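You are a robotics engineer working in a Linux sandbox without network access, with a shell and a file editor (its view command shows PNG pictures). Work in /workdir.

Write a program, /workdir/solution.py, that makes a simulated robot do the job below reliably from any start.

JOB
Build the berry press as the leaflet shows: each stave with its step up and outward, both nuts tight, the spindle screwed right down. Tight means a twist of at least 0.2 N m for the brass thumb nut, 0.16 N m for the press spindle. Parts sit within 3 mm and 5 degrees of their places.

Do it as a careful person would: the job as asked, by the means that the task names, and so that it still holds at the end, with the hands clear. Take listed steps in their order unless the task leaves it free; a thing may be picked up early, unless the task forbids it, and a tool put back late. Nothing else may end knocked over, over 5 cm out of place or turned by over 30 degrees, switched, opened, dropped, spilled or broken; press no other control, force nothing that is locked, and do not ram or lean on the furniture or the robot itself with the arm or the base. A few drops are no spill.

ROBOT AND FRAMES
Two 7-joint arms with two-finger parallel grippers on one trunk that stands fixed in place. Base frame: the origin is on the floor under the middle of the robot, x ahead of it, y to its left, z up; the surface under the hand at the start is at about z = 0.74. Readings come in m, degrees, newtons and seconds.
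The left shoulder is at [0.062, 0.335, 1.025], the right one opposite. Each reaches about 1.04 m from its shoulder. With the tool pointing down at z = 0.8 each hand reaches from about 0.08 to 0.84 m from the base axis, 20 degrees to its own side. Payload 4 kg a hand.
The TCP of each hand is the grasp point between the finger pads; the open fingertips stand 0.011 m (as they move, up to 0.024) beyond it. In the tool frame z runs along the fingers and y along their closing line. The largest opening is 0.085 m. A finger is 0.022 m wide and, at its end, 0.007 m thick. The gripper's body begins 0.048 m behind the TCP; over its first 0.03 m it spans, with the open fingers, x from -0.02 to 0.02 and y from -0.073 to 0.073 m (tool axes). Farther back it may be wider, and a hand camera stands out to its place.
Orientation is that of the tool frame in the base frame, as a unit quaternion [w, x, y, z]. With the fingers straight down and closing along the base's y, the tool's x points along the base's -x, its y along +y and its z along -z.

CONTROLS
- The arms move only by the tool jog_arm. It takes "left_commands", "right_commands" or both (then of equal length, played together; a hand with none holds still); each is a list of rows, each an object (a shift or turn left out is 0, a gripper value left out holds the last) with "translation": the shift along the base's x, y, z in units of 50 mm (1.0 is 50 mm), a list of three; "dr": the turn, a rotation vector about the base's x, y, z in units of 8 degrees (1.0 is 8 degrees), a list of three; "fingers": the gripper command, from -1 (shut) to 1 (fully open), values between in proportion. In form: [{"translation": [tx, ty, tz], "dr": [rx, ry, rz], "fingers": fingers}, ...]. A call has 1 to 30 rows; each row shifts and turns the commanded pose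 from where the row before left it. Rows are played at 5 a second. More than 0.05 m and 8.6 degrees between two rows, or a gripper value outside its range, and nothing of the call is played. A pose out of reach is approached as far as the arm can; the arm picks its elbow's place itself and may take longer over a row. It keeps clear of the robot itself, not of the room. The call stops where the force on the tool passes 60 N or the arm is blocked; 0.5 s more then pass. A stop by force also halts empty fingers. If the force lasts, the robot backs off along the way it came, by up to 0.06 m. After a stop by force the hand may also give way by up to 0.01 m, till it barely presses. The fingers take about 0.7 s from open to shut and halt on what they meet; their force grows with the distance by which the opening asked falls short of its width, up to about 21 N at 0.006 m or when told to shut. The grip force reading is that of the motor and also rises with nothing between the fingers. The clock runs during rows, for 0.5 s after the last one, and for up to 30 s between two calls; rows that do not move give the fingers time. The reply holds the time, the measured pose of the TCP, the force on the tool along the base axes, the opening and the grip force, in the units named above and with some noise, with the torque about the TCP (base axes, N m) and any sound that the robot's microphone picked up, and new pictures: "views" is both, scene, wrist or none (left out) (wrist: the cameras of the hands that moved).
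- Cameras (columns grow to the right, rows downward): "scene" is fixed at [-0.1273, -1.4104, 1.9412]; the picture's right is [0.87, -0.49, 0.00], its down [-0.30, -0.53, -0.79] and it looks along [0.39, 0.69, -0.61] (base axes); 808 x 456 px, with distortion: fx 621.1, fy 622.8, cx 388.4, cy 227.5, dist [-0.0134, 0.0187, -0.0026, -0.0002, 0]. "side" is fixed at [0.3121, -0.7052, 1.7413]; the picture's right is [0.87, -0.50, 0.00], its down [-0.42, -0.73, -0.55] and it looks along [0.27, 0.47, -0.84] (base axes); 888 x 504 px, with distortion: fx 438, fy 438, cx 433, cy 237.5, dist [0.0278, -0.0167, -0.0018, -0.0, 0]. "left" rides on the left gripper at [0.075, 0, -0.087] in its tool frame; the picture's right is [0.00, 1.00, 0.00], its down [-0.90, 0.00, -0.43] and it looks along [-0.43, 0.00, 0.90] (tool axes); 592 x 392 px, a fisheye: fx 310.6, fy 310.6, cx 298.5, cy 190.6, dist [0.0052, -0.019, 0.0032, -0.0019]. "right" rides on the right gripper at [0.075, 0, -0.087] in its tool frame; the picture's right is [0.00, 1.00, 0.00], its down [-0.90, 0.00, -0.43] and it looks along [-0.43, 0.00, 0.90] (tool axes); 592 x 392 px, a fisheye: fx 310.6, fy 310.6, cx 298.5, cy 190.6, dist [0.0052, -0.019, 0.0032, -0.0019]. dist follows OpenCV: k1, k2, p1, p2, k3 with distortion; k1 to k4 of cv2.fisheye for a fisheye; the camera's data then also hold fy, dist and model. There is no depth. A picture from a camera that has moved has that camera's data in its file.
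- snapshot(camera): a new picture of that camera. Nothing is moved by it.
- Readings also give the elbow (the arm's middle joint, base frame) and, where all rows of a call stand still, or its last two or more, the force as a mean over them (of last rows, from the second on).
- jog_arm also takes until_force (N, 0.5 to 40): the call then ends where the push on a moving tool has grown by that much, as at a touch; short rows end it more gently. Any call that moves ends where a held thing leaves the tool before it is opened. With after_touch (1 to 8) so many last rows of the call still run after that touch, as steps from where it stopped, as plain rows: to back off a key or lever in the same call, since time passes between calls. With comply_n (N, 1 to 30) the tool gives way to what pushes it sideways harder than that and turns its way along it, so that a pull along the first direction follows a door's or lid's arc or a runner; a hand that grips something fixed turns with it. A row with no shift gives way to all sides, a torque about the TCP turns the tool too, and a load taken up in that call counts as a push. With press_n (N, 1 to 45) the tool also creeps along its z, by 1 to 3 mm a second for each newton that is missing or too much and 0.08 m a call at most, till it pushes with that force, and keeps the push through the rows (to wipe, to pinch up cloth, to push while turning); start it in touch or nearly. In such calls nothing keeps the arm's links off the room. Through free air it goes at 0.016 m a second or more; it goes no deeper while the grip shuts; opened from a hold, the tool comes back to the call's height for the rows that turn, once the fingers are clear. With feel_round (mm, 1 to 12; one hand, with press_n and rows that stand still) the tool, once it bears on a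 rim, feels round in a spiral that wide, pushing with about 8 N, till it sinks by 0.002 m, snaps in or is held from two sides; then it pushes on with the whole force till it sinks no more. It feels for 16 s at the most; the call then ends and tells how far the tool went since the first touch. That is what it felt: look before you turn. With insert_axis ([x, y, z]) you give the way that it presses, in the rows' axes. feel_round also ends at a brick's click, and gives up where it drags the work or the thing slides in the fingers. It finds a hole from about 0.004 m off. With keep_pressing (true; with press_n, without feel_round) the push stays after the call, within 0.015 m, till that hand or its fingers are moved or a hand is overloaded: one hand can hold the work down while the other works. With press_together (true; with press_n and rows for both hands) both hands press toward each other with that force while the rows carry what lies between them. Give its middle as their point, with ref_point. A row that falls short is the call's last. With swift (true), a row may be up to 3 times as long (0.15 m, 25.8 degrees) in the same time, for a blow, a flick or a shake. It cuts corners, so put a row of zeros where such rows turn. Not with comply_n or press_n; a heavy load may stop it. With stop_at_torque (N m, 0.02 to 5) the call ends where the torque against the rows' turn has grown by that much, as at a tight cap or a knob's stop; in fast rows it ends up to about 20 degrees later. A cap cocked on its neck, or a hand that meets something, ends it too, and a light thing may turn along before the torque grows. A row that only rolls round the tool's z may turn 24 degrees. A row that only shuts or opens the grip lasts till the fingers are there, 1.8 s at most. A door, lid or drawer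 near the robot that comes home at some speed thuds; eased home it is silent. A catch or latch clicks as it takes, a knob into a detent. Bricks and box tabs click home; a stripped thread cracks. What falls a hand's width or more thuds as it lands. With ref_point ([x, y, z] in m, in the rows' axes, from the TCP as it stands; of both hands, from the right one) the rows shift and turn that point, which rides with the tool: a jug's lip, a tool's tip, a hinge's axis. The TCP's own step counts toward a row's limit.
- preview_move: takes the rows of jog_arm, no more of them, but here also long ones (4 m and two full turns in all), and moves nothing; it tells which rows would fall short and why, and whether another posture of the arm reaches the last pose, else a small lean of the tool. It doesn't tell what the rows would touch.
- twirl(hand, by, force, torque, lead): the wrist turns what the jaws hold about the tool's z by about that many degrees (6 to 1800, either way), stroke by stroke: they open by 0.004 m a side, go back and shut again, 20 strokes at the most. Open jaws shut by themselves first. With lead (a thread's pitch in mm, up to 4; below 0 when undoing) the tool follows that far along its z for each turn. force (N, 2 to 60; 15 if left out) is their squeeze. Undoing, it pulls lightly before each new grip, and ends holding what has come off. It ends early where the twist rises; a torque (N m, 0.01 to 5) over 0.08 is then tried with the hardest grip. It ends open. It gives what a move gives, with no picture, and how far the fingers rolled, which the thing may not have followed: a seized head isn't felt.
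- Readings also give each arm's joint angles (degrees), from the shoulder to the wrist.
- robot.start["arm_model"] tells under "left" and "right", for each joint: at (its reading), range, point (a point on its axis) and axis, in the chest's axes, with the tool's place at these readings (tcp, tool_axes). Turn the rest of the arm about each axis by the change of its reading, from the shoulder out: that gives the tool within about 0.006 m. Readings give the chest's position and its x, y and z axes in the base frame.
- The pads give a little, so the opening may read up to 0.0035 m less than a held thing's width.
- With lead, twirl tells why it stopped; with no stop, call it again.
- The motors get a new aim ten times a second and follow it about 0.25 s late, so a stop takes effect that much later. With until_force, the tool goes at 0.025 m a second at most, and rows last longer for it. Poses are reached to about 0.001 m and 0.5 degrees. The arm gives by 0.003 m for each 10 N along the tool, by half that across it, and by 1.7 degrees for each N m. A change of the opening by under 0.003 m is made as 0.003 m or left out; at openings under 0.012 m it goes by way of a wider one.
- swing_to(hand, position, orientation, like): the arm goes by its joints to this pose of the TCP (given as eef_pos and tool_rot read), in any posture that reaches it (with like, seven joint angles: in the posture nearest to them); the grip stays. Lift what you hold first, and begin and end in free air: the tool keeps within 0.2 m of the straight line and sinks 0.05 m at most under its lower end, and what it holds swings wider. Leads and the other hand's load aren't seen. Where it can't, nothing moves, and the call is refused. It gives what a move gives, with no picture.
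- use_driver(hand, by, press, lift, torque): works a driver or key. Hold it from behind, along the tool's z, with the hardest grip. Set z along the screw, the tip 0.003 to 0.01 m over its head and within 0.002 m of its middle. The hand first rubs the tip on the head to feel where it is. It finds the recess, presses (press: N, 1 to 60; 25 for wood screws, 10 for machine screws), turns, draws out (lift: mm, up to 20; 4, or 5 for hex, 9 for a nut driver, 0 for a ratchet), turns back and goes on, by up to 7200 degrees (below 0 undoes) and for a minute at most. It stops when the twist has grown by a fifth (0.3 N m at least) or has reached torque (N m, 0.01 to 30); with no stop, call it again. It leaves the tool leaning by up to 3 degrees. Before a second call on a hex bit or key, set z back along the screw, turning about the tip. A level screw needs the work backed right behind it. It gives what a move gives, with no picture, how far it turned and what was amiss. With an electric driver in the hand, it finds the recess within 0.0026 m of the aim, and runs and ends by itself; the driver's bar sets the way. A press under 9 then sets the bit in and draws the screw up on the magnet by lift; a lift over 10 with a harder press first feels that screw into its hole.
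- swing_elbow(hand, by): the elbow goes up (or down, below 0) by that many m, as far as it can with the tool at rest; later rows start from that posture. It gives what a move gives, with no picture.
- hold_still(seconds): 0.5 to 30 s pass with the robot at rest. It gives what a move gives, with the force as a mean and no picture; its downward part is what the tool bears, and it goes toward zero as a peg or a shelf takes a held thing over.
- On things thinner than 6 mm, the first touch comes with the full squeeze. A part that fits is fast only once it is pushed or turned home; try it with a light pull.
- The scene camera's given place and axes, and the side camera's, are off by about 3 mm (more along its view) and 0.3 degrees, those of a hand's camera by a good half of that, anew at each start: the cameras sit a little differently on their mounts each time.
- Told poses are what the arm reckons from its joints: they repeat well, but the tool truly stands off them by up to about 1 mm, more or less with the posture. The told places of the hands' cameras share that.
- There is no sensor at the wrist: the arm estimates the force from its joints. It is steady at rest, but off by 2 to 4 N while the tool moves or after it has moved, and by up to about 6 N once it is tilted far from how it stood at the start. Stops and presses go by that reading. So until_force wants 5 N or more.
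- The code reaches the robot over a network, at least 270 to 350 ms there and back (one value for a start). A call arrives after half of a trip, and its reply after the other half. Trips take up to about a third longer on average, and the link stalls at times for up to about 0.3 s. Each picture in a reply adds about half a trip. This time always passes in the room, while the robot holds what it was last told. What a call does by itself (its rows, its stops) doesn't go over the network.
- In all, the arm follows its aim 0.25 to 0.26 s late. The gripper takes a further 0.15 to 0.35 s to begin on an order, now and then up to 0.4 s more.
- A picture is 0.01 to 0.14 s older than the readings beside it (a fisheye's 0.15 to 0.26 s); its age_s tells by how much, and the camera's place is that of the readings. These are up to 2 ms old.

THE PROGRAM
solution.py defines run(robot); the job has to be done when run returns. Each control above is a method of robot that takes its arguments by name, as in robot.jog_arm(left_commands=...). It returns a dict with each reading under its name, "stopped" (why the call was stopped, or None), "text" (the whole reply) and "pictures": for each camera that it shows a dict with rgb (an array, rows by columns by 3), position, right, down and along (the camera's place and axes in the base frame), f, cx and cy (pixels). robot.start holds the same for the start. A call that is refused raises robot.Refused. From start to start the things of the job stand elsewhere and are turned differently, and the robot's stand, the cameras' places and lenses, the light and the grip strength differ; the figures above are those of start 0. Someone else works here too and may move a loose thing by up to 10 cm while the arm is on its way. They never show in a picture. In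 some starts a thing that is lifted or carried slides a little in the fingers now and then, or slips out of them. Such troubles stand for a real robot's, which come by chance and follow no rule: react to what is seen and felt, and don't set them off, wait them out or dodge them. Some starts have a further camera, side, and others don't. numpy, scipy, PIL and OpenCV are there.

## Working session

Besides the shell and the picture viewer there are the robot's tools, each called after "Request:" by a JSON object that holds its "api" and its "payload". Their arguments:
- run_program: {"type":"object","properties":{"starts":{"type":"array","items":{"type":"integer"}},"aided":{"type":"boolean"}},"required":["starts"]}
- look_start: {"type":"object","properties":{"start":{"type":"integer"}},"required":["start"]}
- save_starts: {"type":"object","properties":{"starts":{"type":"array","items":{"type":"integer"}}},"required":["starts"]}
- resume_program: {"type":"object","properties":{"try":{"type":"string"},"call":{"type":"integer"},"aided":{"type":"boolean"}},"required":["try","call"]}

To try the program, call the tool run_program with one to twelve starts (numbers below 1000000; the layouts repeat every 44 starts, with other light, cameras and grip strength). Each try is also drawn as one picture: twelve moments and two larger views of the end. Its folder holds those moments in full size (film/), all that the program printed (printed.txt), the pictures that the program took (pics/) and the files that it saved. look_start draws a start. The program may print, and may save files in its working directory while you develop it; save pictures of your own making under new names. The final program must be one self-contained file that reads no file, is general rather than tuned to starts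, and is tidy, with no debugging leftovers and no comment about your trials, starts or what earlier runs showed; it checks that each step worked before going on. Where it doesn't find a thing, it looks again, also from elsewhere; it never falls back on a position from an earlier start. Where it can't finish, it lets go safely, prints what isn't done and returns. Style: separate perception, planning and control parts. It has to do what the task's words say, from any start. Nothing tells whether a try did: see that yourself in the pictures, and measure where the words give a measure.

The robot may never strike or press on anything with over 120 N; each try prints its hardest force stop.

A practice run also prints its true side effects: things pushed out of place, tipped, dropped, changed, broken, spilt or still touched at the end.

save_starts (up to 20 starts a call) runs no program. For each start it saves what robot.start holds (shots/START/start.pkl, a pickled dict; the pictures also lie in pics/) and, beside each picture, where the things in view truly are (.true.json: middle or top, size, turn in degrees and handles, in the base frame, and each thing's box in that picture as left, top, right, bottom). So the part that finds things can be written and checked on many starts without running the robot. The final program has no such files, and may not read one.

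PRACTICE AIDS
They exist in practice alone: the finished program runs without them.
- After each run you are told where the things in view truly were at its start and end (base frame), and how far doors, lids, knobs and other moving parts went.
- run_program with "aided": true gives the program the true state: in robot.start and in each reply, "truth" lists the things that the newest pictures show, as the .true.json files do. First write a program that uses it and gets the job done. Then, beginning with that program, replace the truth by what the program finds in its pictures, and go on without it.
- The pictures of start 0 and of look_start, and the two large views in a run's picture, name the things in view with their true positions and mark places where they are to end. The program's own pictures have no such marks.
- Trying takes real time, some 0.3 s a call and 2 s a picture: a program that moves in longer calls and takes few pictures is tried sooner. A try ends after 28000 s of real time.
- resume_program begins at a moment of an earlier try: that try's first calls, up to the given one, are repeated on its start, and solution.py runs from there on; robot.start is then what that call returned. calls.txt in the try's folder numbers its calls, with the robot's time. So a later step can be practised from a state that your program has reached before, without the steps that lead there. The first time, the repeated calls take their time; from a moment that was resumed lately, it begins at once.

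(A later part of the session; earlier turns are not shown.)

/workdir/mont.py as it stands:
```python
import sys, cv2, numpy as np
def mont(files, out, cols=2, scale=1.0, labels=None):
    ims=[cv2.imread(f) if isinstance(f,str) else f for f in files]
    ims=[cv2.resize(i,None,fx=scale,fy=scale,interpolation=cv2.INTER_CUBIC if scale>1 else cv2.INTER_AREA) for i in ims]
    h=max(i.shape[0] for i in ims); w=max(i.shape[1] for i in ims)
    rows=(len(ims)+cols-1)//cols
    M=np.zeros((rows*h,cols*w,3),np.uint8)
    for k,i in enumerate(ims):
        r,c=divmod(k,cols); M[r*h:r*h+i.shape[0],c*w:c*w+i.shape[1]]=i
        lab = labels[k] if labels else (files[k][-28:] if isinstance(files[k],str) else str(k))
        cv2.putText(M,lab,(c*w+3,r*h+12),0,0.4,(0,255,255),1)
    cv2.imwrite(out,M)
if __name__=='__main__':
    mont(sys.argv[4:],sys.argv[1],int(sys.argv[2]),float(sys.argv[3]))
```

View /workdir/v/a.png

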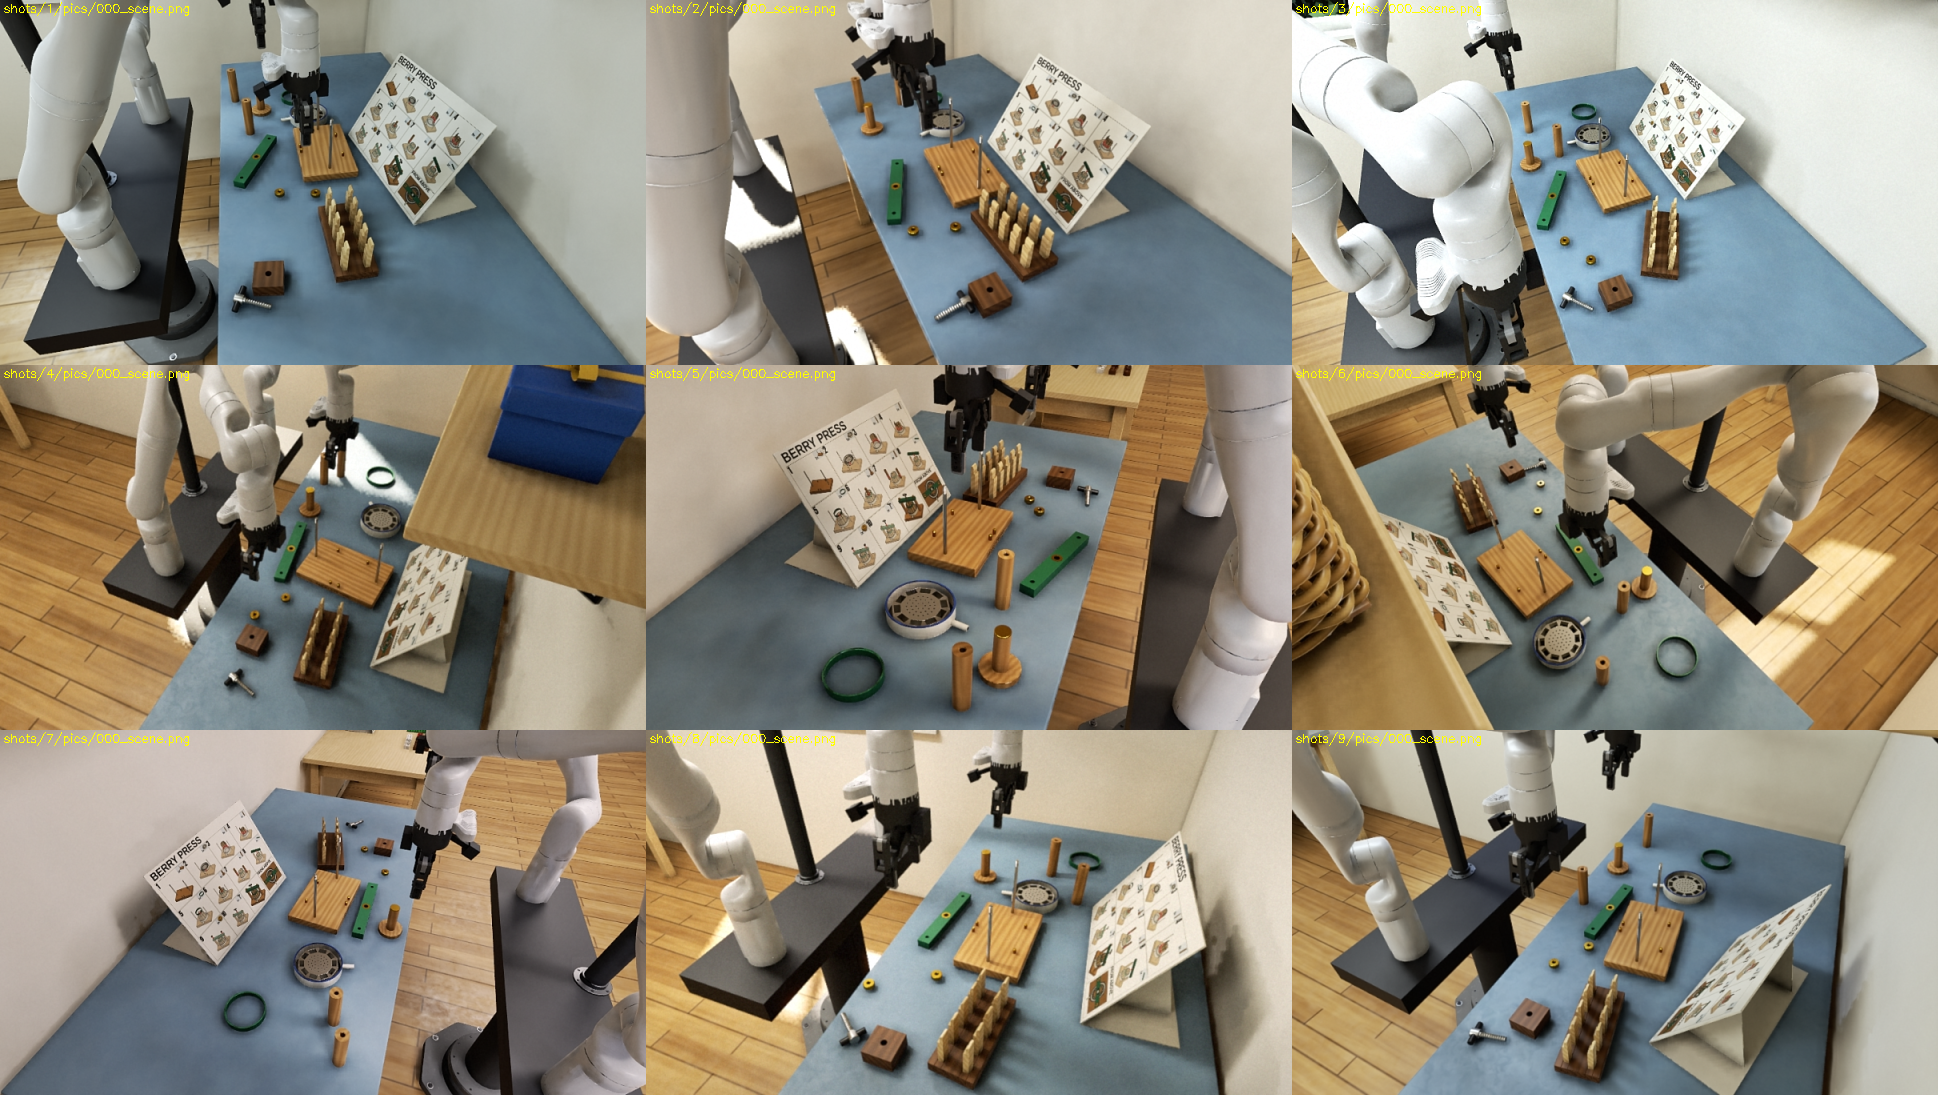

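Request:
{"api": "save_starts", "payload": {"starts": [20,21,22,23,24,25,26,27,28,29,30,31]}}

```text
shots/20: start.pkl, pics/000_scene.true.json, pics/000_right.true.json, pics/000_left.true.json, pics/000_side.true.json
shots/21: start.pkl, pics/000_scene.true.json, pics/000_right.true.json, pics/000_left.true.json, pics/000_side.true.json
shots/22: start.pkl, pics/000_scene.true.json, pics/000_right.true.json, pics/000_left.true.json, pics/000_side.true.json
shots/23: start.pkl, pics/000_scene.true.json, pics/000_right.true.json, pics/000_left.true.json, pics/000_side.true.json
shots/24: start.pkl, pics/000_scene.true.json, pics/000_right.true.json, pics/000_left.true.json, pics/000_side.true.json
shots/25: start.pkl, pics/000_scene.true.json, pics/000_right.true.json, pics/000_left.true.json, pics/000_side.true.json
shots/26: start.pkl, pics/000_scene.true.json, pics/000_right.true.json, pics/000_left.true.json, pics/000_side.true.json
shots/27: start.pkl, pics/000_scene.true.json, pics/000_right.true.json, pics/000_left.true.json, pics/000_side.true.json
shots/28: start.pkl, pics/000_scene.true.json, pics/000_right.true.json, pics/000_left.true.json, pics/000_side.true.json
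shots/29: start.pkl, pics/000_scene.true.json, pics/000_right.true.json, pics/000_left.true.json, pics/000_side.true.json
shots/30: start.pkl, pics/000_scene.true.json, pics/000_right.true.json, pics/000_left.true.json, pics/000_side.true.json
shots/31: start.pkl, pics/000_scene.true.json, pics/000_right.true.json, pics/000_left.true.json, pics/000_side.true.json
```

Request:
{"api": "look_start", "payload": {"start": 5}}

```text
clock: 0.0
left_eef_pos: [0.499, 0.2151, 1.0445]
left_tool_rot: [0.0, 0.0, 1.0, 0.0]
left_wrist_force: [0.0, 0.0, 0.0]
left_ft_torque: [0.0, 0.0, 0.0]
left_grip_width: 0.0853
left_gripper_force: 0.1
left_joint angles: [-4.7, 23.0, -28.9, 80.9, 11.1, 78.9, 155.5]
left_elbow: [0.2209, 0.3489, 1.4129]
right_eef_pos: [0.4939, -0.2256, 0.9975]
right_tool_rot: [0.0, 0.0, 1.0, 0.0]
right_wrist_force: [0.0, 0.0, 0.0]
right_ft_torque: [0.0, 0.0, 0.0]
right_grip_width: 0.0853
right_gripper_force: 0.2
right_joint angles: [-22.8, 32.8, -59.2, 88.0, 28.7, 75.7, 140.5]
right_elbow: [0.2621, -0.4238, 1.382]
chest position: [0.0001, -0.0, 1.0249]
chest axes: [[1.0, -0.0004, 0.0], [0.0004, 1.0, 0.0], [0.0, 0.0, 1.0]]
pictures: runs/003_start5/pics/000_scene.png, runs/003_start5/pics/000_right.png, runs/003_start5/pics/000_left.png, runs/003_start5/pics/000_side.png
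```

```bash
cd /workdir; python3 - <<'E'
import cv2
im=cv2.imread('shots/5/pics/000_scene.png')
c=im[20:290,140:480]
cv2.imwrite('v/a.png',cv2.resize(c,None,fx=4,fy=4,interpolation=cv2.INTER_LANCZOS4))
E
```

```text
(no output)
```

View /workdir/v/a.png

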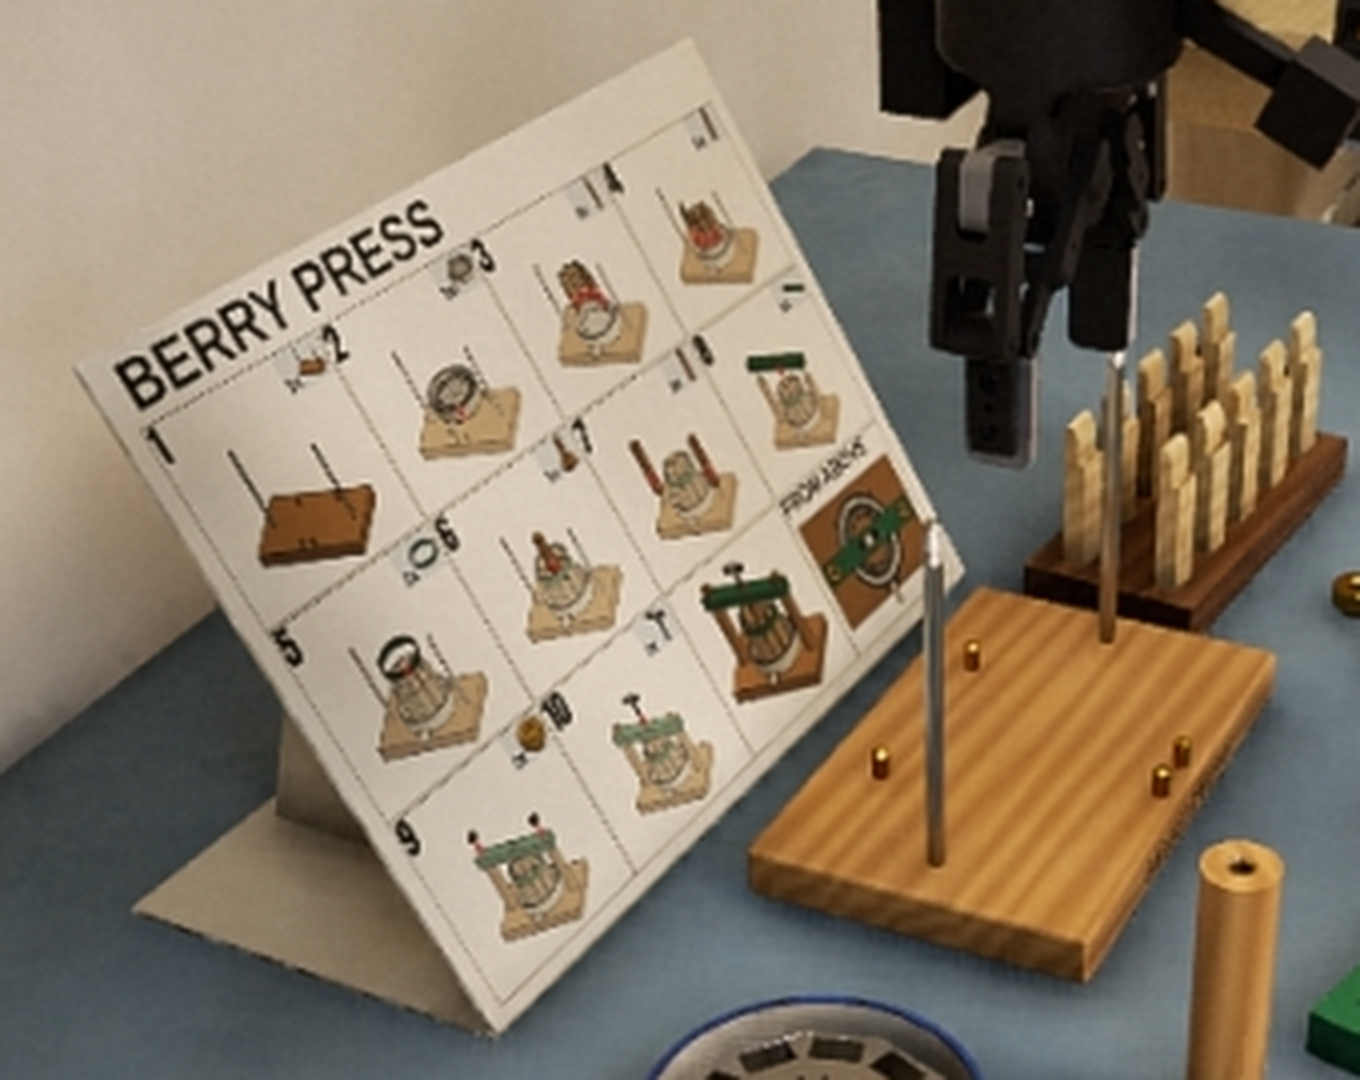

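View /workdir/runs/003_start5/pics/000_scene.png

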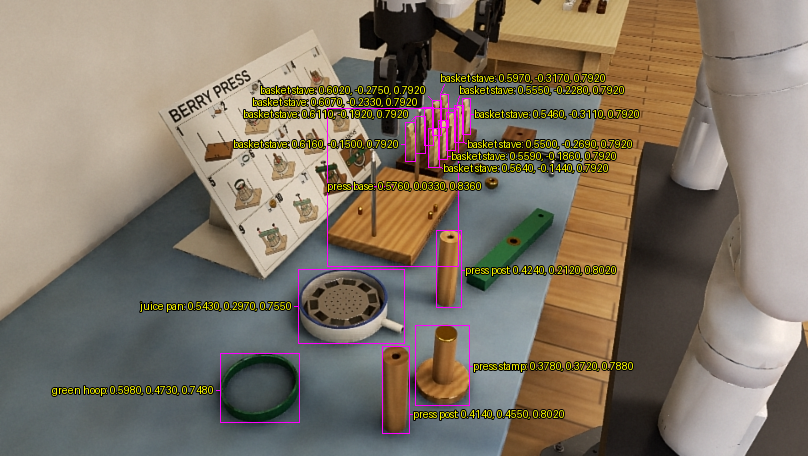

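```bash
cd /workdir; cat > solution.py <<'E'
import numpy as np, cv2, pickle
from scipy.spatial.transform import Rotation as Rot
def quat(R):
    q=Rot.from_matrix(R).as_quat(); return [float(q[3]),float(q[0]),float(q[1]),float(q[2])]
def cam_to_tool(pos, target, up_hint):
    # tool pose that puts the camera at pos, looking at target, picture's down along up_hint*-1
    a=np.array(target,float)-pos; a/=np.linalg.norm(a)
    d=-np.array(up_hint,float); d-=a*(d@a); d/=np.linalg.norm(d)
    r=np.cross(d,a)
    C=np.array([r,d,a]).T
    Ct=np.array([[0,1,0],[-0.9024,0,-0.4309],[-0.4309,0,0.9024]]).T
    R=C@Ct.T
    u,_,vt=np.linalg.svd(R); R=u@vt
    return np.array(pos)-R@np.array([0.075,0,-0.087]), R
def run(robot):
    print(robot.start.keys())
    print(robot.start.get('truth'))
    print([m for m in dir(robot) if not m.startswith('_')])
    def look(hand,pos,target,up):
        p,R=cam_to_tool(np.array(pos,float),target,up)
        try:
            r=robot.swing_to(hand=hand,position=[float(x) for x in p],orientation=quat(R))
            print(r['text'])
        except robot.Refused as e:
            print('refused',e); return
        r=robot.hold_still(seconds=0.5)
        r=robot.snapshot(camera=hand)
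        print(r['text'])
    robot.swing_to(hand='left',position=[0.45,0.45,1.05],orientation=[0,0,1,0])
    look('right',[0.6,-0.03,1.08],[0.82,-0.03,0.88],[0,0,1])
    look('right',[0.66,0.04,1.08],[0.84,0.04,0.92],[0,0,1])
    look('right',[0.66,-0.1,1.08],[0.84,-0.1,0.92],[0,0,1])
E
```

```text
(no output)
```

Request:
{"api": "run_program", "payload": {"starts": [5], "aided": true}}

```text
start 5: the program ran to its end; ended at 22 s after 10 calls; force stops 0; side effects: none; picture: runs/004_start5/film.png
truly, at the start (base frame, m): press base middle [0.576, 0.033, 0.836], turned -92.0 degrees; juice pan middle [0.543, 0.297, 0.755], turned -95.0 degrees; basket stave middle [0.564, -0.144, 0.792], turned -96.0 degrees; basket stave middle [0.559, -0.186, 0.792], turned -96.0 degrees; basket stave middle [0.555, -0.228, 0.792], turned -96.0 degrees; basket stave middle [0.55, -0.269, 0.792], turned -96.0 degrees; basket stave middle [0.546, -0.311, 0.792], turned -96.0 degrees; basket stave middle [0.616, -0.15, 0.792], turned -96.0 degrees; basket stave middle [0.611, -0.192, 0.792], turned -96.0 degrees; basket stave middle [0.607, -0.233, 0.792], turned -96.0 degrees; basket stave middle [0.602, -0.275, 0.792], turned -96.0 degrees; basket stave middle [0.597, -0.317, 0.792], turned -96.0 degrees; green hoop middle [0.598, 0.473, 0.748], turned 63.0 degrees; press stamp middle [0.378, 0.372, 0.788], turned -66.0 degrees; press post middle [0.424, 0.212, 0.802], turned -5.0 degrees; press post middle [0.414, 0.455, 0.802], turned 87.0 degrees
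truly, at the end (base frame, m): press base middle [0.576, 0.033, 0.836], turned -92.0 degrees; juice pan middle [0.543, 0.297, 0.755], turned -95.0 degrees; basket stave middle [0.564, -0.144, 0.792], turned -96.0 degrees; basket stave middle [0.559, -0.186, 0.792], turned -96.0 degrees; basket stave middle [0.555, -0.228, 0.792], turned -96.0 degrees; basket stave middle [0.55, -0.269, 0.792], turned -96.0 degrees; basket stave middle [0.546, -0.311, 0.792], turned -96.0 degrees; basket stave middle [0.616, -0.15, 0.792], turned -96.0 degrees; basket stave middle [0.611, -0.192, 0.792], turned -96.0 degrees; basket stave middle [0.607, -0.233, 0.792], turned -96.0 degrees; basket stave middle [0.602, -0.275, 0.792], turned -96.0 degrees; basket stave middle [0.597, -0.317, 0.792], turned -96.0 degrees; green hoop middle [0.598, 0.473, 0.748], turned 63.0 degrees; press stamp middle [0.378, 0.372, 0.788], turned -66.0 degrees; press post middle [0.424, 0.212, 0.802], turned -5.0 degrees; press post middle [0.414, 0.455, 0.802], turned 87.0 degrees
name': 'press post', 'centre': [0.424, 0.212, 0.802], 'size': [0.03, 0.03, 0.124], 'yaw': -5.0, 'tilt': 0, 'foot_top_z': [0.74, 0.864]}, {'name': 'press post', 'centre': [0.414, 0.455, 0.802], 'size': [0.03, 0.03, 0.124], 'yaw': 87.0, 'tilt': 0, 'foot_top_z': [0.74, 0.864]}]
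['Refused', 'start']
clock: 12.0
left_eef_pos: [0.4503, 0.4501, 1.0501]
left_tool_rot: [0.0, -0.001, 1.0, 0.001]
left_wrist_force: [-0.9, 1.0, -0.4]
left_ft_torque: [-0.15, -0.2, 0.01]
left_grip_width: 0.0853
left_gripper_force: 0.1
left_joint angles: [-63.2, 49.6, -100.8, 87.9, 49.4, 99.6, 147.7]
left_elbow: [0.1909, 0.6179, 1.3028]
right_eef_pos: [0.6615, -0.0302, 0.983]
right_tool_rot: [0.001, 0.804, 0.003, 0.595]
right_wrist_force: [2.9, 3.4, -0.8]
right_ft_torque: [-0.2, 0.09, -0.33]
right_grip_width: 0.0853
right_gripper_force: 0.1
right_joint angles: [34.3, 41.5, -14.6, 109.6, -55.3, -60.9, 31.7]
right_elbow: [0.2919, -0.1781, 1.341]
chest position: [0.0001, -0.0, 1.0249]
chest axes: [[1.0, 0.0, 0.0], [0.0, 1.0, 0.0], [0.0, 0.0, 1.0]]
taken
clock: 15.7
left_eef_pos: [0.4503, 0.4501, 1.0501]
left_tool_rot: [0.0, -0.001, 1.0, 0.002]
left_wrist_force: [-1.0, 1.0, -0.5]
left_ft_torque: [-0.15, -0.21, 0.0]
left_grip_width: 0.0853
left_gripper_force: 0.1
left_joint angles: [-63.2, 49.5, -100.8, 87.9, 49.4, 99.6, 147.7]
left_elbow: [0.1909, 0.6179, 1.3028]
right_eef_pos: [0.7234, 0.0403, 0.9836]
right_tool_rot: [0.001, 0.8, -0.001, 0.6]
right_wrist_force: [2.0, 2.8, -0.1]
right_ft_torque: [-0.34, 0.09, -0.28]
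right_grip_width: 0.0853
right_gripper_force: 0.1
right_joint angles: [45.0, 48.2, -0.5, 90.5, -64.7, -49.4, 38.6]
right_elbow: [0.2861, -0.1119, 1.3049]
chest position: [0.0001, -0.0, 1.0249]
chest axes: [[1.0, 0.0, 0.0], [0.0, 1.0, 0.0], [0.0, 0.0, 1.0]]
taken
clock: 19.8
left_eef_pos: [0.4504, 0.45, 1.05]
left_tool_rot: [0.0, -0.001, 1.0, 0.001]
left_wrist_force: [-0.8, 0.8, -0.2]
left_ft_torque: [-0.13, -0.18, 0.01]
left_grip_width: 0.0853
left_gripper_force: 0.0
left_joint angles: [-63.2, 49.6, -100.7, 87.9, 49.4, 99.6, 147.7]
left_elbow: [0.1908, 0.6181, 1.3022]
right_eef_pos: [0.7227, -0.1002, 0.984]
right_tool_rot: [-0.001, 0.799, -0.001, 0.602]
right_wrist_force: [2.7, 4.9, -0.1]
right_ft_torque: [-0.33, 0.15, -0.45]
right_grip_width: 0.0853
right_gripper_force: 0.1
right_joint angles: [34.2, 40.9, 3.1, 109.5, -41.3, -48.8, 18.0]
right_elbow: [0.291, -0.18, 1.343]
chest position: [0.0001, -0.0, 1.0249]
chest axes: [[1.0, 0.0, 0.0], [0.0, 1.0, 0.0], [0.0, 0.0, 1.0]]
taken
```

```bash
cd /workdir; ls -R runs/004_start5 | head -50; cat runs/004_start5/calls.txt | cut -c1-250; python3 mont.py v/a.png 1 2.5 runs/004_start5/pics/*right.png; head -c 1500 runs/004_start5/printed.txt
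```

```text
runs/004_start5:
calls.txt
film
film.png
pics
printed.txt
solution.py

runs/004_start5/film:
00_0s.png
01_0s.png
02_12s.png
03_12s.png
04_12s.png
05_12s.png
06_17s.png
07_17s.png
08_17s.png
09_17s.png
10_22s.png
11_22s.png

runs/004_start5/pics:
000_left.json
000_left.png
000_right.json
000_right.png
000_scene.json
000_scene.png
000_side.json
000_side.png
005_right.json
005_right.png
008_right.json
008_right.png
012_right.json
012_right.png
1 4.1 s swing_to
2 12.0 s swing_to
3 13.4 s hold_still
4 13.7 s snapshot
5 15.7 s swing_to
6 17.0 s hold_still
7 17.3 s snapshot
8 19.8 s swing_to
9 21.3 s hold_still
10 21.8 s snapshot
dict_keys(['stopped', 'text', 'clock', 'left_eef_pos', 'left_tool_rot', 'left_wrist_force', 'left_ft_torque', 'left_grip_width', 'left_gripper_force', 'left_joint angles', 'left_elbow', 'right_eef_pos', 'right_tool_rot', 'right_wrist_force', 'right_ft_torque', 'right_grip_width', 'right_gripper_force', 'right_joint angles', 'right_elbow', 'chest position', 'chest axes', 'truth', 'pictures', 'arm_model'])
[{'name': 'press base', 'centre': [0.576, 0.033, 0.836], 'size': [0.25, 0.16, 0.192], 'yaw': -92.0, 'tilt': 0, 'foot_top_z': [0.74, 0.932]}, {'name': 'juice pan', 'centre': [0.543, 0.297, 0.755], 'size': [0.132, 0.164, 0.03], 'yaw': -95.0, 'tilt': 0, 'foot_top_z': [0.74, 0.77]}, {'name': 'basket stave', 'centre': [0.564, -0.144, 0.792], 'size': [0.02, 0.012, 0.095], 'yaw': -96.0, 'tilt': 0, 'foot_top_z': [0.745, 0.84]}, {'name': 'basket stave', 'centre': [0.559, -0.186, 0.792], 'size': [0.02, 0.012, 0.095], 'yaw': -96.0, 'tilt': 0, 'foot_top_z': [0.745, 0.84]}, {'name': 'basket stave', 'centre': [0.555, -0.228, 0.792], 'size': [0.02, 0.012, 0.095], 'yaw': -96.0, 'tilt': 0, 'foot_top_z': [0.745, 0.84]}, {'name': 'basket stave', 'centre': [0.55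, -0.269, 0.792], 'size': [0.02, 0.012, 0.095], 'yaw': -96.0, 'tilt': 0, 'foot_top_z': [0.745, 0.84]}, {'name': 'basket stave', 'centre': [0.546, -0.311, 0.792], 'size': [0.02, 0.012, 0.095], 'yaw': -96.0, 'tilt': 0, 'foot_top_z': [0.745, 0.84]}, {'name': 'basket stave', 'centre': [0.616, -0.15, 0.792], 'size': [0.02, 0.012, 0.095], 'yaw'
```

View /workdir/runs/004_start5/film.png

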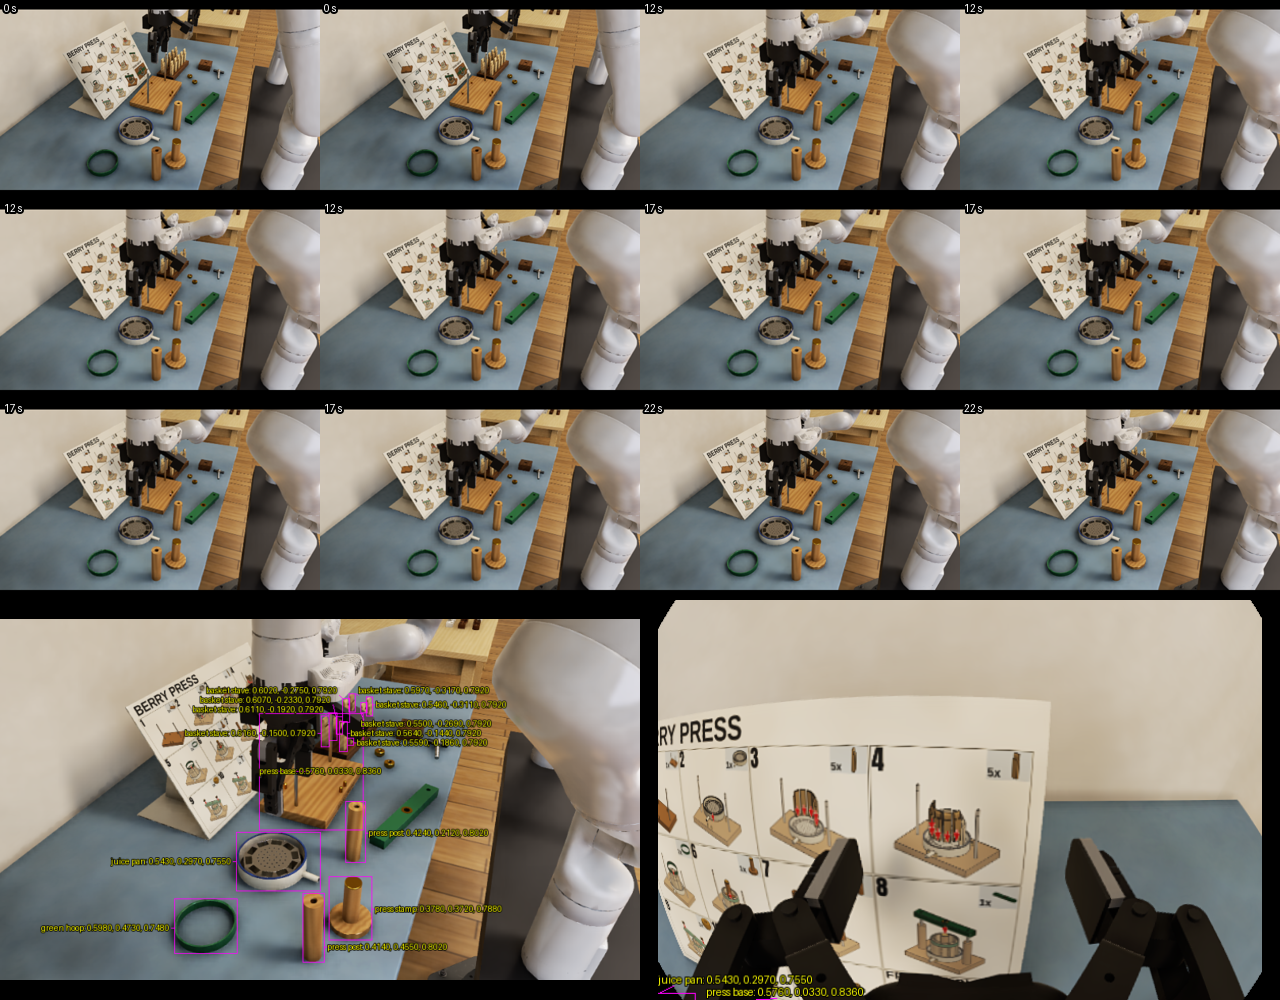

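```bash
cd /workdir; python3 mont.py v/a.png 1 2.6 runs/004_start5/pics/005_right.png;  python3 mont.py v/b.png 1 2.6 runs/004_start5/pics/008_right.png; python3 mont.py v/c.png 1 2.6 runs/004_start5/pics/012_right.png
```

```text
(no output)
```

View /workdir/v/a.png

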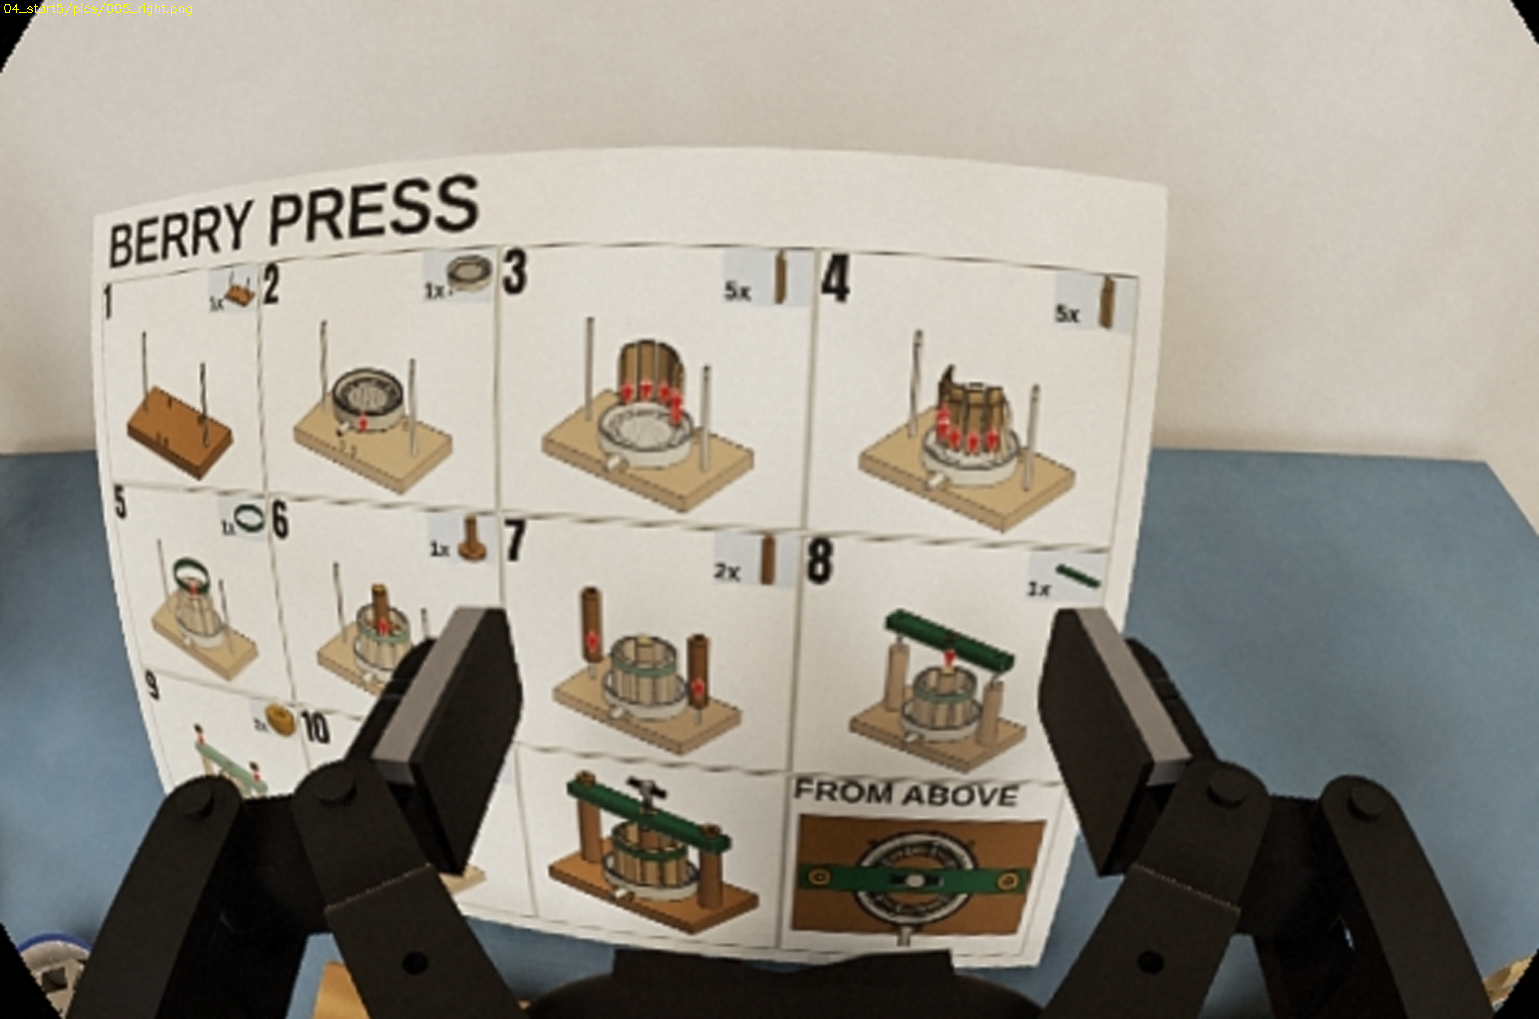

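View /workdir/v/c.png

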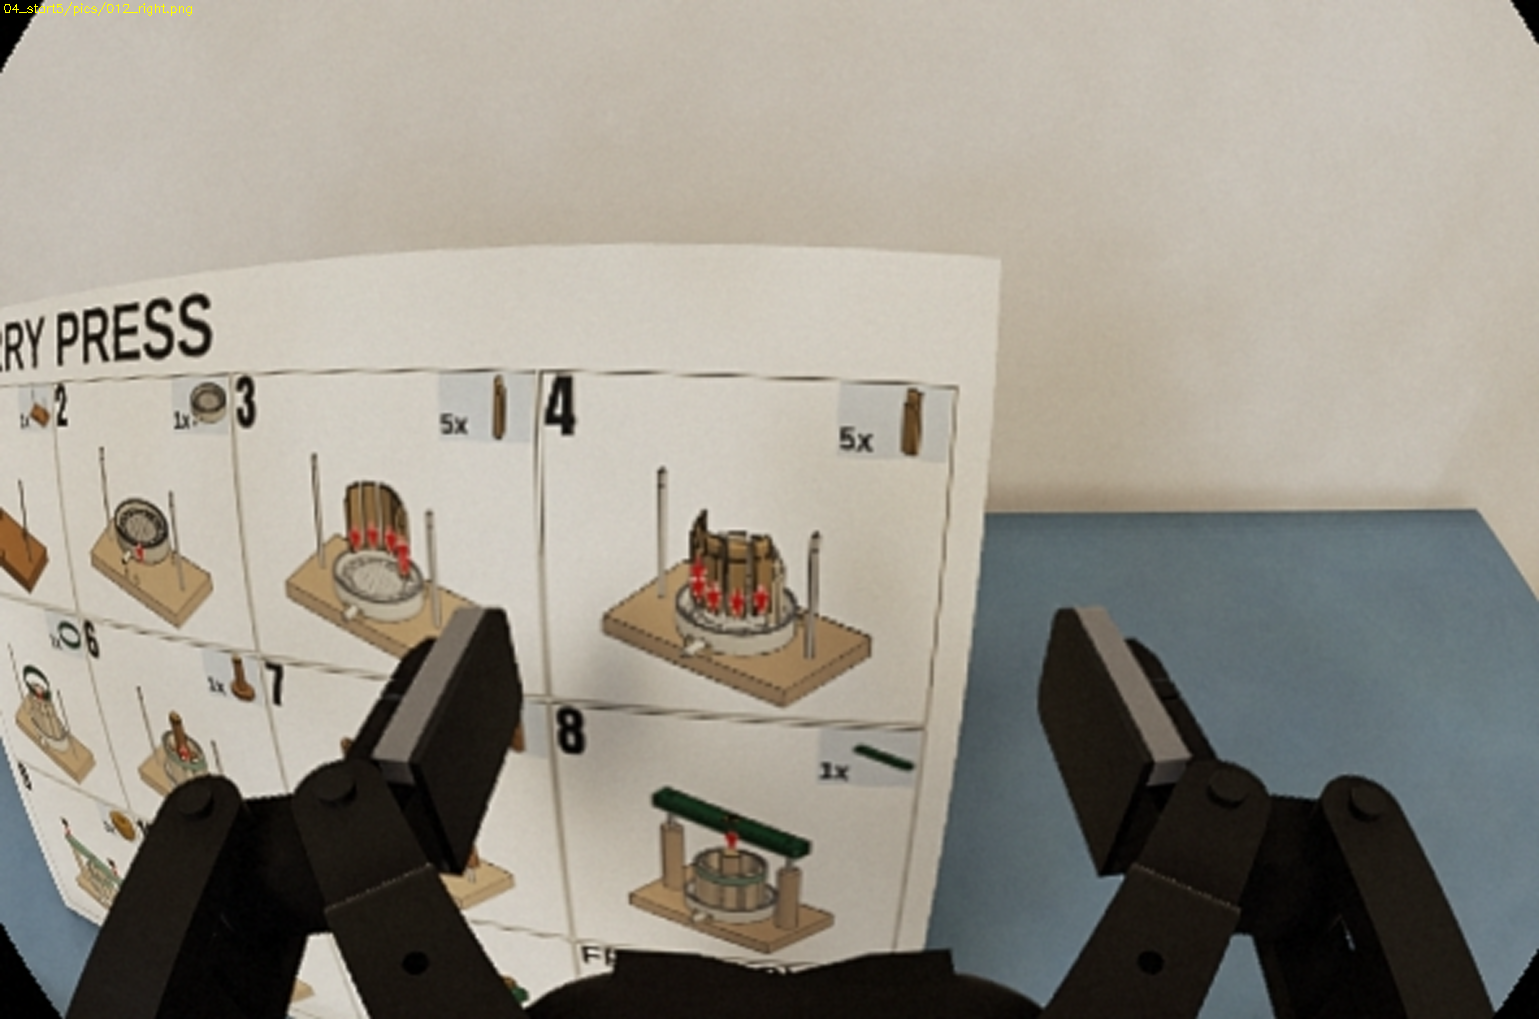

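```bash
cd /workdir; mkdir -p dev; cat > dev/xlib.py <<'E'
import numpy as np, cv2, pickle, math, time
from scipy.spatial.transform import Rotation as Rot
CT=np.array([[0,1,0],[-0.9024,0,-0.4309],[-0.4309,0,0.9024]]).T
CP=np.array([0.075,0,-0.087])
def quat(R):
    q=Rot.from_matrix(R).as_quat(); return [float(q[3]),float(q[0]),float(q[1]),float(q[2])]
def mat(q): return Rot.from_quat([q[1],q[2],q[3],q[0]]).as_matrix()
def Rz(a): return Rot.from_euler('z',a,degrees=True).as_matrix()
def Ry(a): return Rot.from_euler('y',a,degrees=True).as_matrix()
def Rx(a): return Rot.from_euler('x',a,degrees=True).as_matrix()
DOWN=np.diag([-1.,1,-1])
def down(yaw,pitch=0): return Rz(yaw)@Ry(pitch)@DOWN
class X:
    def __init__(s,robot):
        s.r=robot; s.last=robot.start
    def pose(s,h): return np.array(s.last[h+'_eef_pos']),mat(s.last[h+'_tool_rot'])
    def call(s,name,**k):
        r=getattr(s.r,name)(**k)
        if 'left_eef_pos' in r: s.last=r
        return r
    def move(s,h,p=None,R=None,fingers=None,step=0.04,astep=8,**k):
        p0,R0=s.pose(h)
        p=p0 if p is None else np.array(p,float); R=R0 if R is None else R
        rv=Rot.from_matrix(R@R0.T).as_rotvec(degrees=True)
        n=max(1,int(math.ceil(max(np.linalg.norm(p-p0)/step,np.linalg.norm(rv)/astep))))
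        row={'translation':[float(x) for x in (p-p0)/n/0.05],'dr':[float(x) for x in rv/n/8]}
        if fingers is not None: row['fingers']=fingers
        while n>0:
            m=min(n,30); n-=m
            r=s.call('jog_arm',**{h+'_commands':[row]*m},**k)
            if r['stopped']: print('STOP',r['stopped']); break
        p1,R1=s.pose(h)
        print(h,'err',np.round((p1-p)*1000,1),np.round(Rot.from_matrix(R1@R.T).as_rotvec(degrees=True),2),'q',r[h+'_joint angles'],'F',r[h+'_wrist_force'],'t',r['clock'])
        return r
    def grip(s,h,f):
        r=s.call('jog_arm',**{h+'_commands':[{'fingers':f}]})
        print(h,'grip',f,r[h+'_grip_width'],r[h+'_gripper_force'],r[h+'_wrist_force'],r['clock']); return r
    def look(s,h,target,dist,yaw=0,pitch=0,tag='',off=-12):
        R=down(yaw,pitch); C=R@CT
        d=C@np.array([0,math.sin(math.radians(off)),math.cos(math.radians(off))])
        p=np.array(target)-d*dist-R@CP
        s.move(h,p,R); return s.snap(h,tag)
    def snap(s,h,tag=''):
        r=s.call('snapshot',camera=h)
        pic=r['pictures'][h]; pic=dict(pic); pic['reading']={k:v for k,v in s.last.items() if k not in('pictures','arm_model','text')}
        if 'truth' in r: pic['truth']=r['truth']
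        s.n=getattr(s,'n',0)+1
        pickle.dump(pic,open(f'x{s.n:03d}_{tag}.pkl','wb'))
        return pic
E
cat > dev/e1.py <<'E'
def run(robot):
    x=X(robot)
    T={}
    for t in robot.start['truth']: T.setdefault(t['name'],[]).append(np.array(t['centre']))
    x.move('right',[0.45,-0.35,1.08],down(0))
    pan=np.array([0.543,0.297,0.76])+Rz(-5)@np.array([0.016,0,0])
    for yaw,pitch,d in [(0,0,0.2),(0,30,0.17),(60,0,0.2),(-60,0,0.2)]:
        x.move('left',[0.5,0.3,1.0])
        x.look('left',pan,d+0.03,yaw,pitch,'pan')
    x.move('left',[0.5,0.35,1.0],down(0))
    x.look('left',[0.598,0.473,0.75],0.2,0,0,'hoop')
    x.look('left',[0.598,0.473,0.75],0.2,0,30,'hoop')
    x.move('left',[0.5,0.35,1.0],down(0))
    x.look('left',[0.39,0.40,0.82],0.22,0,0,'stamp')
    x.look('left',[0.39,0.40,0.82],0.24,0,-30,'stamp')
    x.look('left',[0.424,0.212,0.864],0.18,0,20,'post')
    x.move('left',[0.45,0.15,1.05],down(0))
    x.look('left',[0.576,0.033,0.76],0.32,0,0,'base')
    x.look('left',[0.576,0.033,0.76],0.32,0,25,'base')
    x.look('left',[0.576,0.033,0.76],0.32,-60,0,'base')
    x.move('left',[0.45,0.35,1.08],down(0))
    x.look('right',[0.4,0.03,0.76],0.25,0,15,'beam')
    x.look('right',[0.4,0.03,0.76],0.25,0,-20,'beam')
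    x.move('right',[0.45,-0.2,1.0],down(0))
    x.look('right',[0.58,-0.23,0.8],0.22,0,0,'rack')
    x.look('right',[0.58,-0.23,0.8],0.22,0,30,'rack')
    x.look('right',[0.58,-0.23,0.8],0.22,-70,0,'rack')
    x.look('right',[0.58,-0.23,0.8],0.24,0,-30,'rack')
    x.look('right',[0.4,-0.25,0.75],0.3,0,15,'small')
E
cat dev/xlib.py dev/e1.py > solution.py
```

```text
(no output)
```

Request:
{"api": "run_program", "payload": {"starts": [5], "aided": true}}

```text
start 5: the program ran to its end; ended at 78 s after 48 calls; force stops 0; side effects: none; picture: runs/005_start5/film.png
truly, at the start (base frame, m): press base middle [0.576, 0.033, 0.836], turned -92.0 degrees; juice pan middle [0.543, 0.297, 0.755], turned -95.0 degrees; basket stave middle [0.564, -0.144, 0.792], turned -96.0 degrees; basket stave middle [0.559, -0.186, 0.792], turned -96.0 degrees; basket stave middle [0.555, -0.228, 0.792], turned -96.0 degrees; basket stave middle [0.55, -0.269, 0.792], turned -96.0 degrees; basket stave middle [0.546, -0.311, 0.792], turned -96.0 degrees; basket stave middle [0.616, -0.15, 0.792], turned -96.0 degrees; basket stave middle [0.611, -0.192, 0.792], turned -96.0 degrees; basket stave middle [0.607, -0.233, 0.792], turned -96.0 degrees; basket stave middle [0.602, -0.275, 0.792], turned -96.0 degrees; basket stave middle [0.597, -0.317, 0.792], turned -96.0 degrees; green hoop middle [0.598, 0.473, 0.748], turned 63.0 degrees; press stamp middle [0.378, 0.372, 0.788], turned -66.0 degrees; press post middle [0.424, 0.212, 0.802], turned -5.0 degrees; press post middle [0.414, 0.455, 0.802], turned 87.0 degrees
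truly, at the end (base frame, m): press base middle [0.576, 0.033, 0.836], turned -92.0 degrees; juice pan middle [0.543, 0.297, 0.755], turned -95.0 degrees; basket stave middle [0.564, -0.144, 0.792], turned -96.0 degrees; basket stave middle [0.559, -0.186, 0.792], turned -96.0 degrees; basket stave middle [0.555, -0.228, 0.792], turned -96.0 degrees; basket stave middle [0.55, -0.269, 0.792], turned -96.0 degrees; basket stave middle [0.546, -0.311, 0.792], turned -96.0 degrees; basket stave middle [0.616, -0.15, 0.792], turned -96.0 degrees; basket stave middle [0.611, -0.192, 0.792], turned -96.0 degrees; basket stave middle [0.607, -0.233, 0.792], turned -96.0 degrees; basket stave middle [0.602, -0.275, 0.792], turned -96.0 degrees; basket stave middle [0.597, -0.317, 0.792], turned -96.0 degrees; green hoop middle [0.598, 0.473, 0.748], turned 63.0 degrees; press stamp middle [0.378, 0.372, 0.788], turned -66.0 degrees; press post middle [0.424, 0.212, 0.802], turned -5.0 degrees; press post middle [0.414, 0.455, 0.802], turned 87.0 degrees
08 -0.31  3.69] q [-25.0, 86.0, -117.1, 84.7, 88.5, 117.2, 175.3] F [-0.7, 0.0, -0.1] t 21.8
left err [-0.6 -0.1 -0.2] [-0.23  0.11  0.  ] q [-44.4, 59.3, -101.7, 88.6, 58.7, 100.7, 129.5] F [0.4, 0.9, -0.7] t 24.7
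left err [ 0.1 -0.3 -0.4] [0.23 0.11 0.  ] q [-42.9, 75.8, -89.9, 69.5, 76.8, 95.1, 152.9] F [-1.9, -0.5, -0.9] t 27.1
left err [-20.7  -0.7  10.9] [  0.25 -11.47   0.05] q [-21.1, 83.6, -97.3, 24.8, 92.8, 117.4, 175.8] F [0.7, 1.0, -1.5] t 29.5
left err [-0.7  0.4 -0.2] [-0.23 -0.34  0.23] q [-45.5, 56.4, -98.4, 89.0, 56.3, 97.2, 131.4] F [0.3, 0.2, 0.0] t 32.4
left err [-0.1 -0.7 -0.1] [ 0.    0.34 -0.34] q [-60.6, 59.4, -103.1, 108.7, 56.8, 91.5, 128.2] F [-1.3, 0.4, 0.0] t 34.0
left err [ 0.  -0.2  0.7] [ 0.13 -0.49  0.39] q [-88.2, 58.7, -132.4, 144.5, 68.3, 74.0, 108.0] F [0.4, 1.7, 0.8] t 36.0
left err [ 0.9  0.5 -0.7] [-0.38  0.15 -0.17] q [-20.0, 63.6, -82.8, 75.0, 46.1, 102.0, 125.0] F [0.8, 0.4, -1.4] t 39.5
left err [0.9 0.1 0.1] [0.34 0.11 0.23] q [-19.3, 45.2, -91.2, 83.6, 45.4, 95.6, 112.8] F [-1.2, 0.7, -0.3] t 42.4
left err [0.1 0.2 0.7] [-0.11  0.11  0.23] q [6.3, 59.4, -76.4, 53.5, 57.5, 98.1, 121.3] F [-0.3, 0.3, 0.4] t 45.0
left err [-52.8   0.2  11.2] [ -0.34 -13.86   0.07] q [21.0, 68.9, -70.5, 11.8, 59.7, 115.9, 144.8] F [0.0, 0.9, -0.3] t 47.2
left err [-1.1 -0.6 -0. ] [ 0.14 -0.21 -0.1 ] q [7.1, 70.8, -104.0, 54.2, 82.0, 112.2, 175.0] F [-0.3, 0.6, -1.0] t 51.1
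left err [-0.5  0.4  0.4] [-0.23  0.23  0.  ] q [-51.3, 46.0, -102.7, 86.3, 45.5, 101.7, 135.1] F [-0.7, -0.1, -0.2] t 54.3
right err [ 0.3 -0.4 -0.8] [-0.14 -0.07 -0.21] q [16.2, 55.2, -50.1, 63.5, 27.2, 85.0, 120.9] F [1.1, -1.1, 1.6] t 58.1
right err [ 0.4 -1.3  0.1] [-0.04 -0.04  0.23] q [32.8, 30.1, -40.5, 105.8, 49.2, 53.5, 80.6] F [1.8, 2.2, -0.5] t 60.5
right err [0.1 0.7 0.5] [ 0.34 -0.11  0.23] q [-19.3, 25.2, -54.3, 94.4, 21.2, 71.1, 140.9] F [-0.3, 1.4, 1.6] t 63.2
right err [-0.   0.5 -0.7] [-0.23  0.23  0.  ] q [-11.7, 46.3, -45.2, 72.2, 32.2, 74.4, 147.1] F [1.4, 0.8, 1.8] t 65.0
right err [-15.9   0.3   8.4] [-0.14 -8.44 -0.08] q [5.4, 71.4, -25.3, 14.5, 19.3, 116.6, 167.0] F [0.5, -2.0, 1.1] t 67.5
right err [-1.   0.3 -1.7] [ 0.29  0.22 -0.05] q [-0.6, 37.3, -15.3, 77.9, 9.6, 66.3, 94.4] F [0.4, 0.4, 2.3] t 71.7
right err [0.6 0.1 0.8] [ 0.08 -0.02  0.14] q [1.1, 16.1, -20.2, 120.9, 45.8, 21.0, 120.9] F [0.2, 1.4, -0.2] t 75.0
right err [-0.6  0.7 -0.1] [ 0.11 -0.18 -0.01] q [-14.0, 34.6, -38.1, 87.7, 15.3, 78.6, 153.5] F [0.5, 0.3, 2.1] t 77.7
```

```bash
cd /workdir; ls runs; ls runs/005*
```

```text
003_start5
004_start5
005_start5
calls.txt
film
film.png
pics
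printed.txt
solution.py
x001_pan.pkl
x002_pan.pkl
x003_pan.pkl
x004_pan.pkl
x005_hoop.pkl
x006_hoop.pkl
x007_stamp.pkl
x008_stamp.pkl
x009_post.pkl
x010_base.pkl
x011_base.pkl
x012_base.pkl
x013_beam.pkl
x014_beam.pkl
x015_rack.pkl
x016_rack.pkl
x017_rack.pkl
x018_rack.pkl
x019_small.pkl
```

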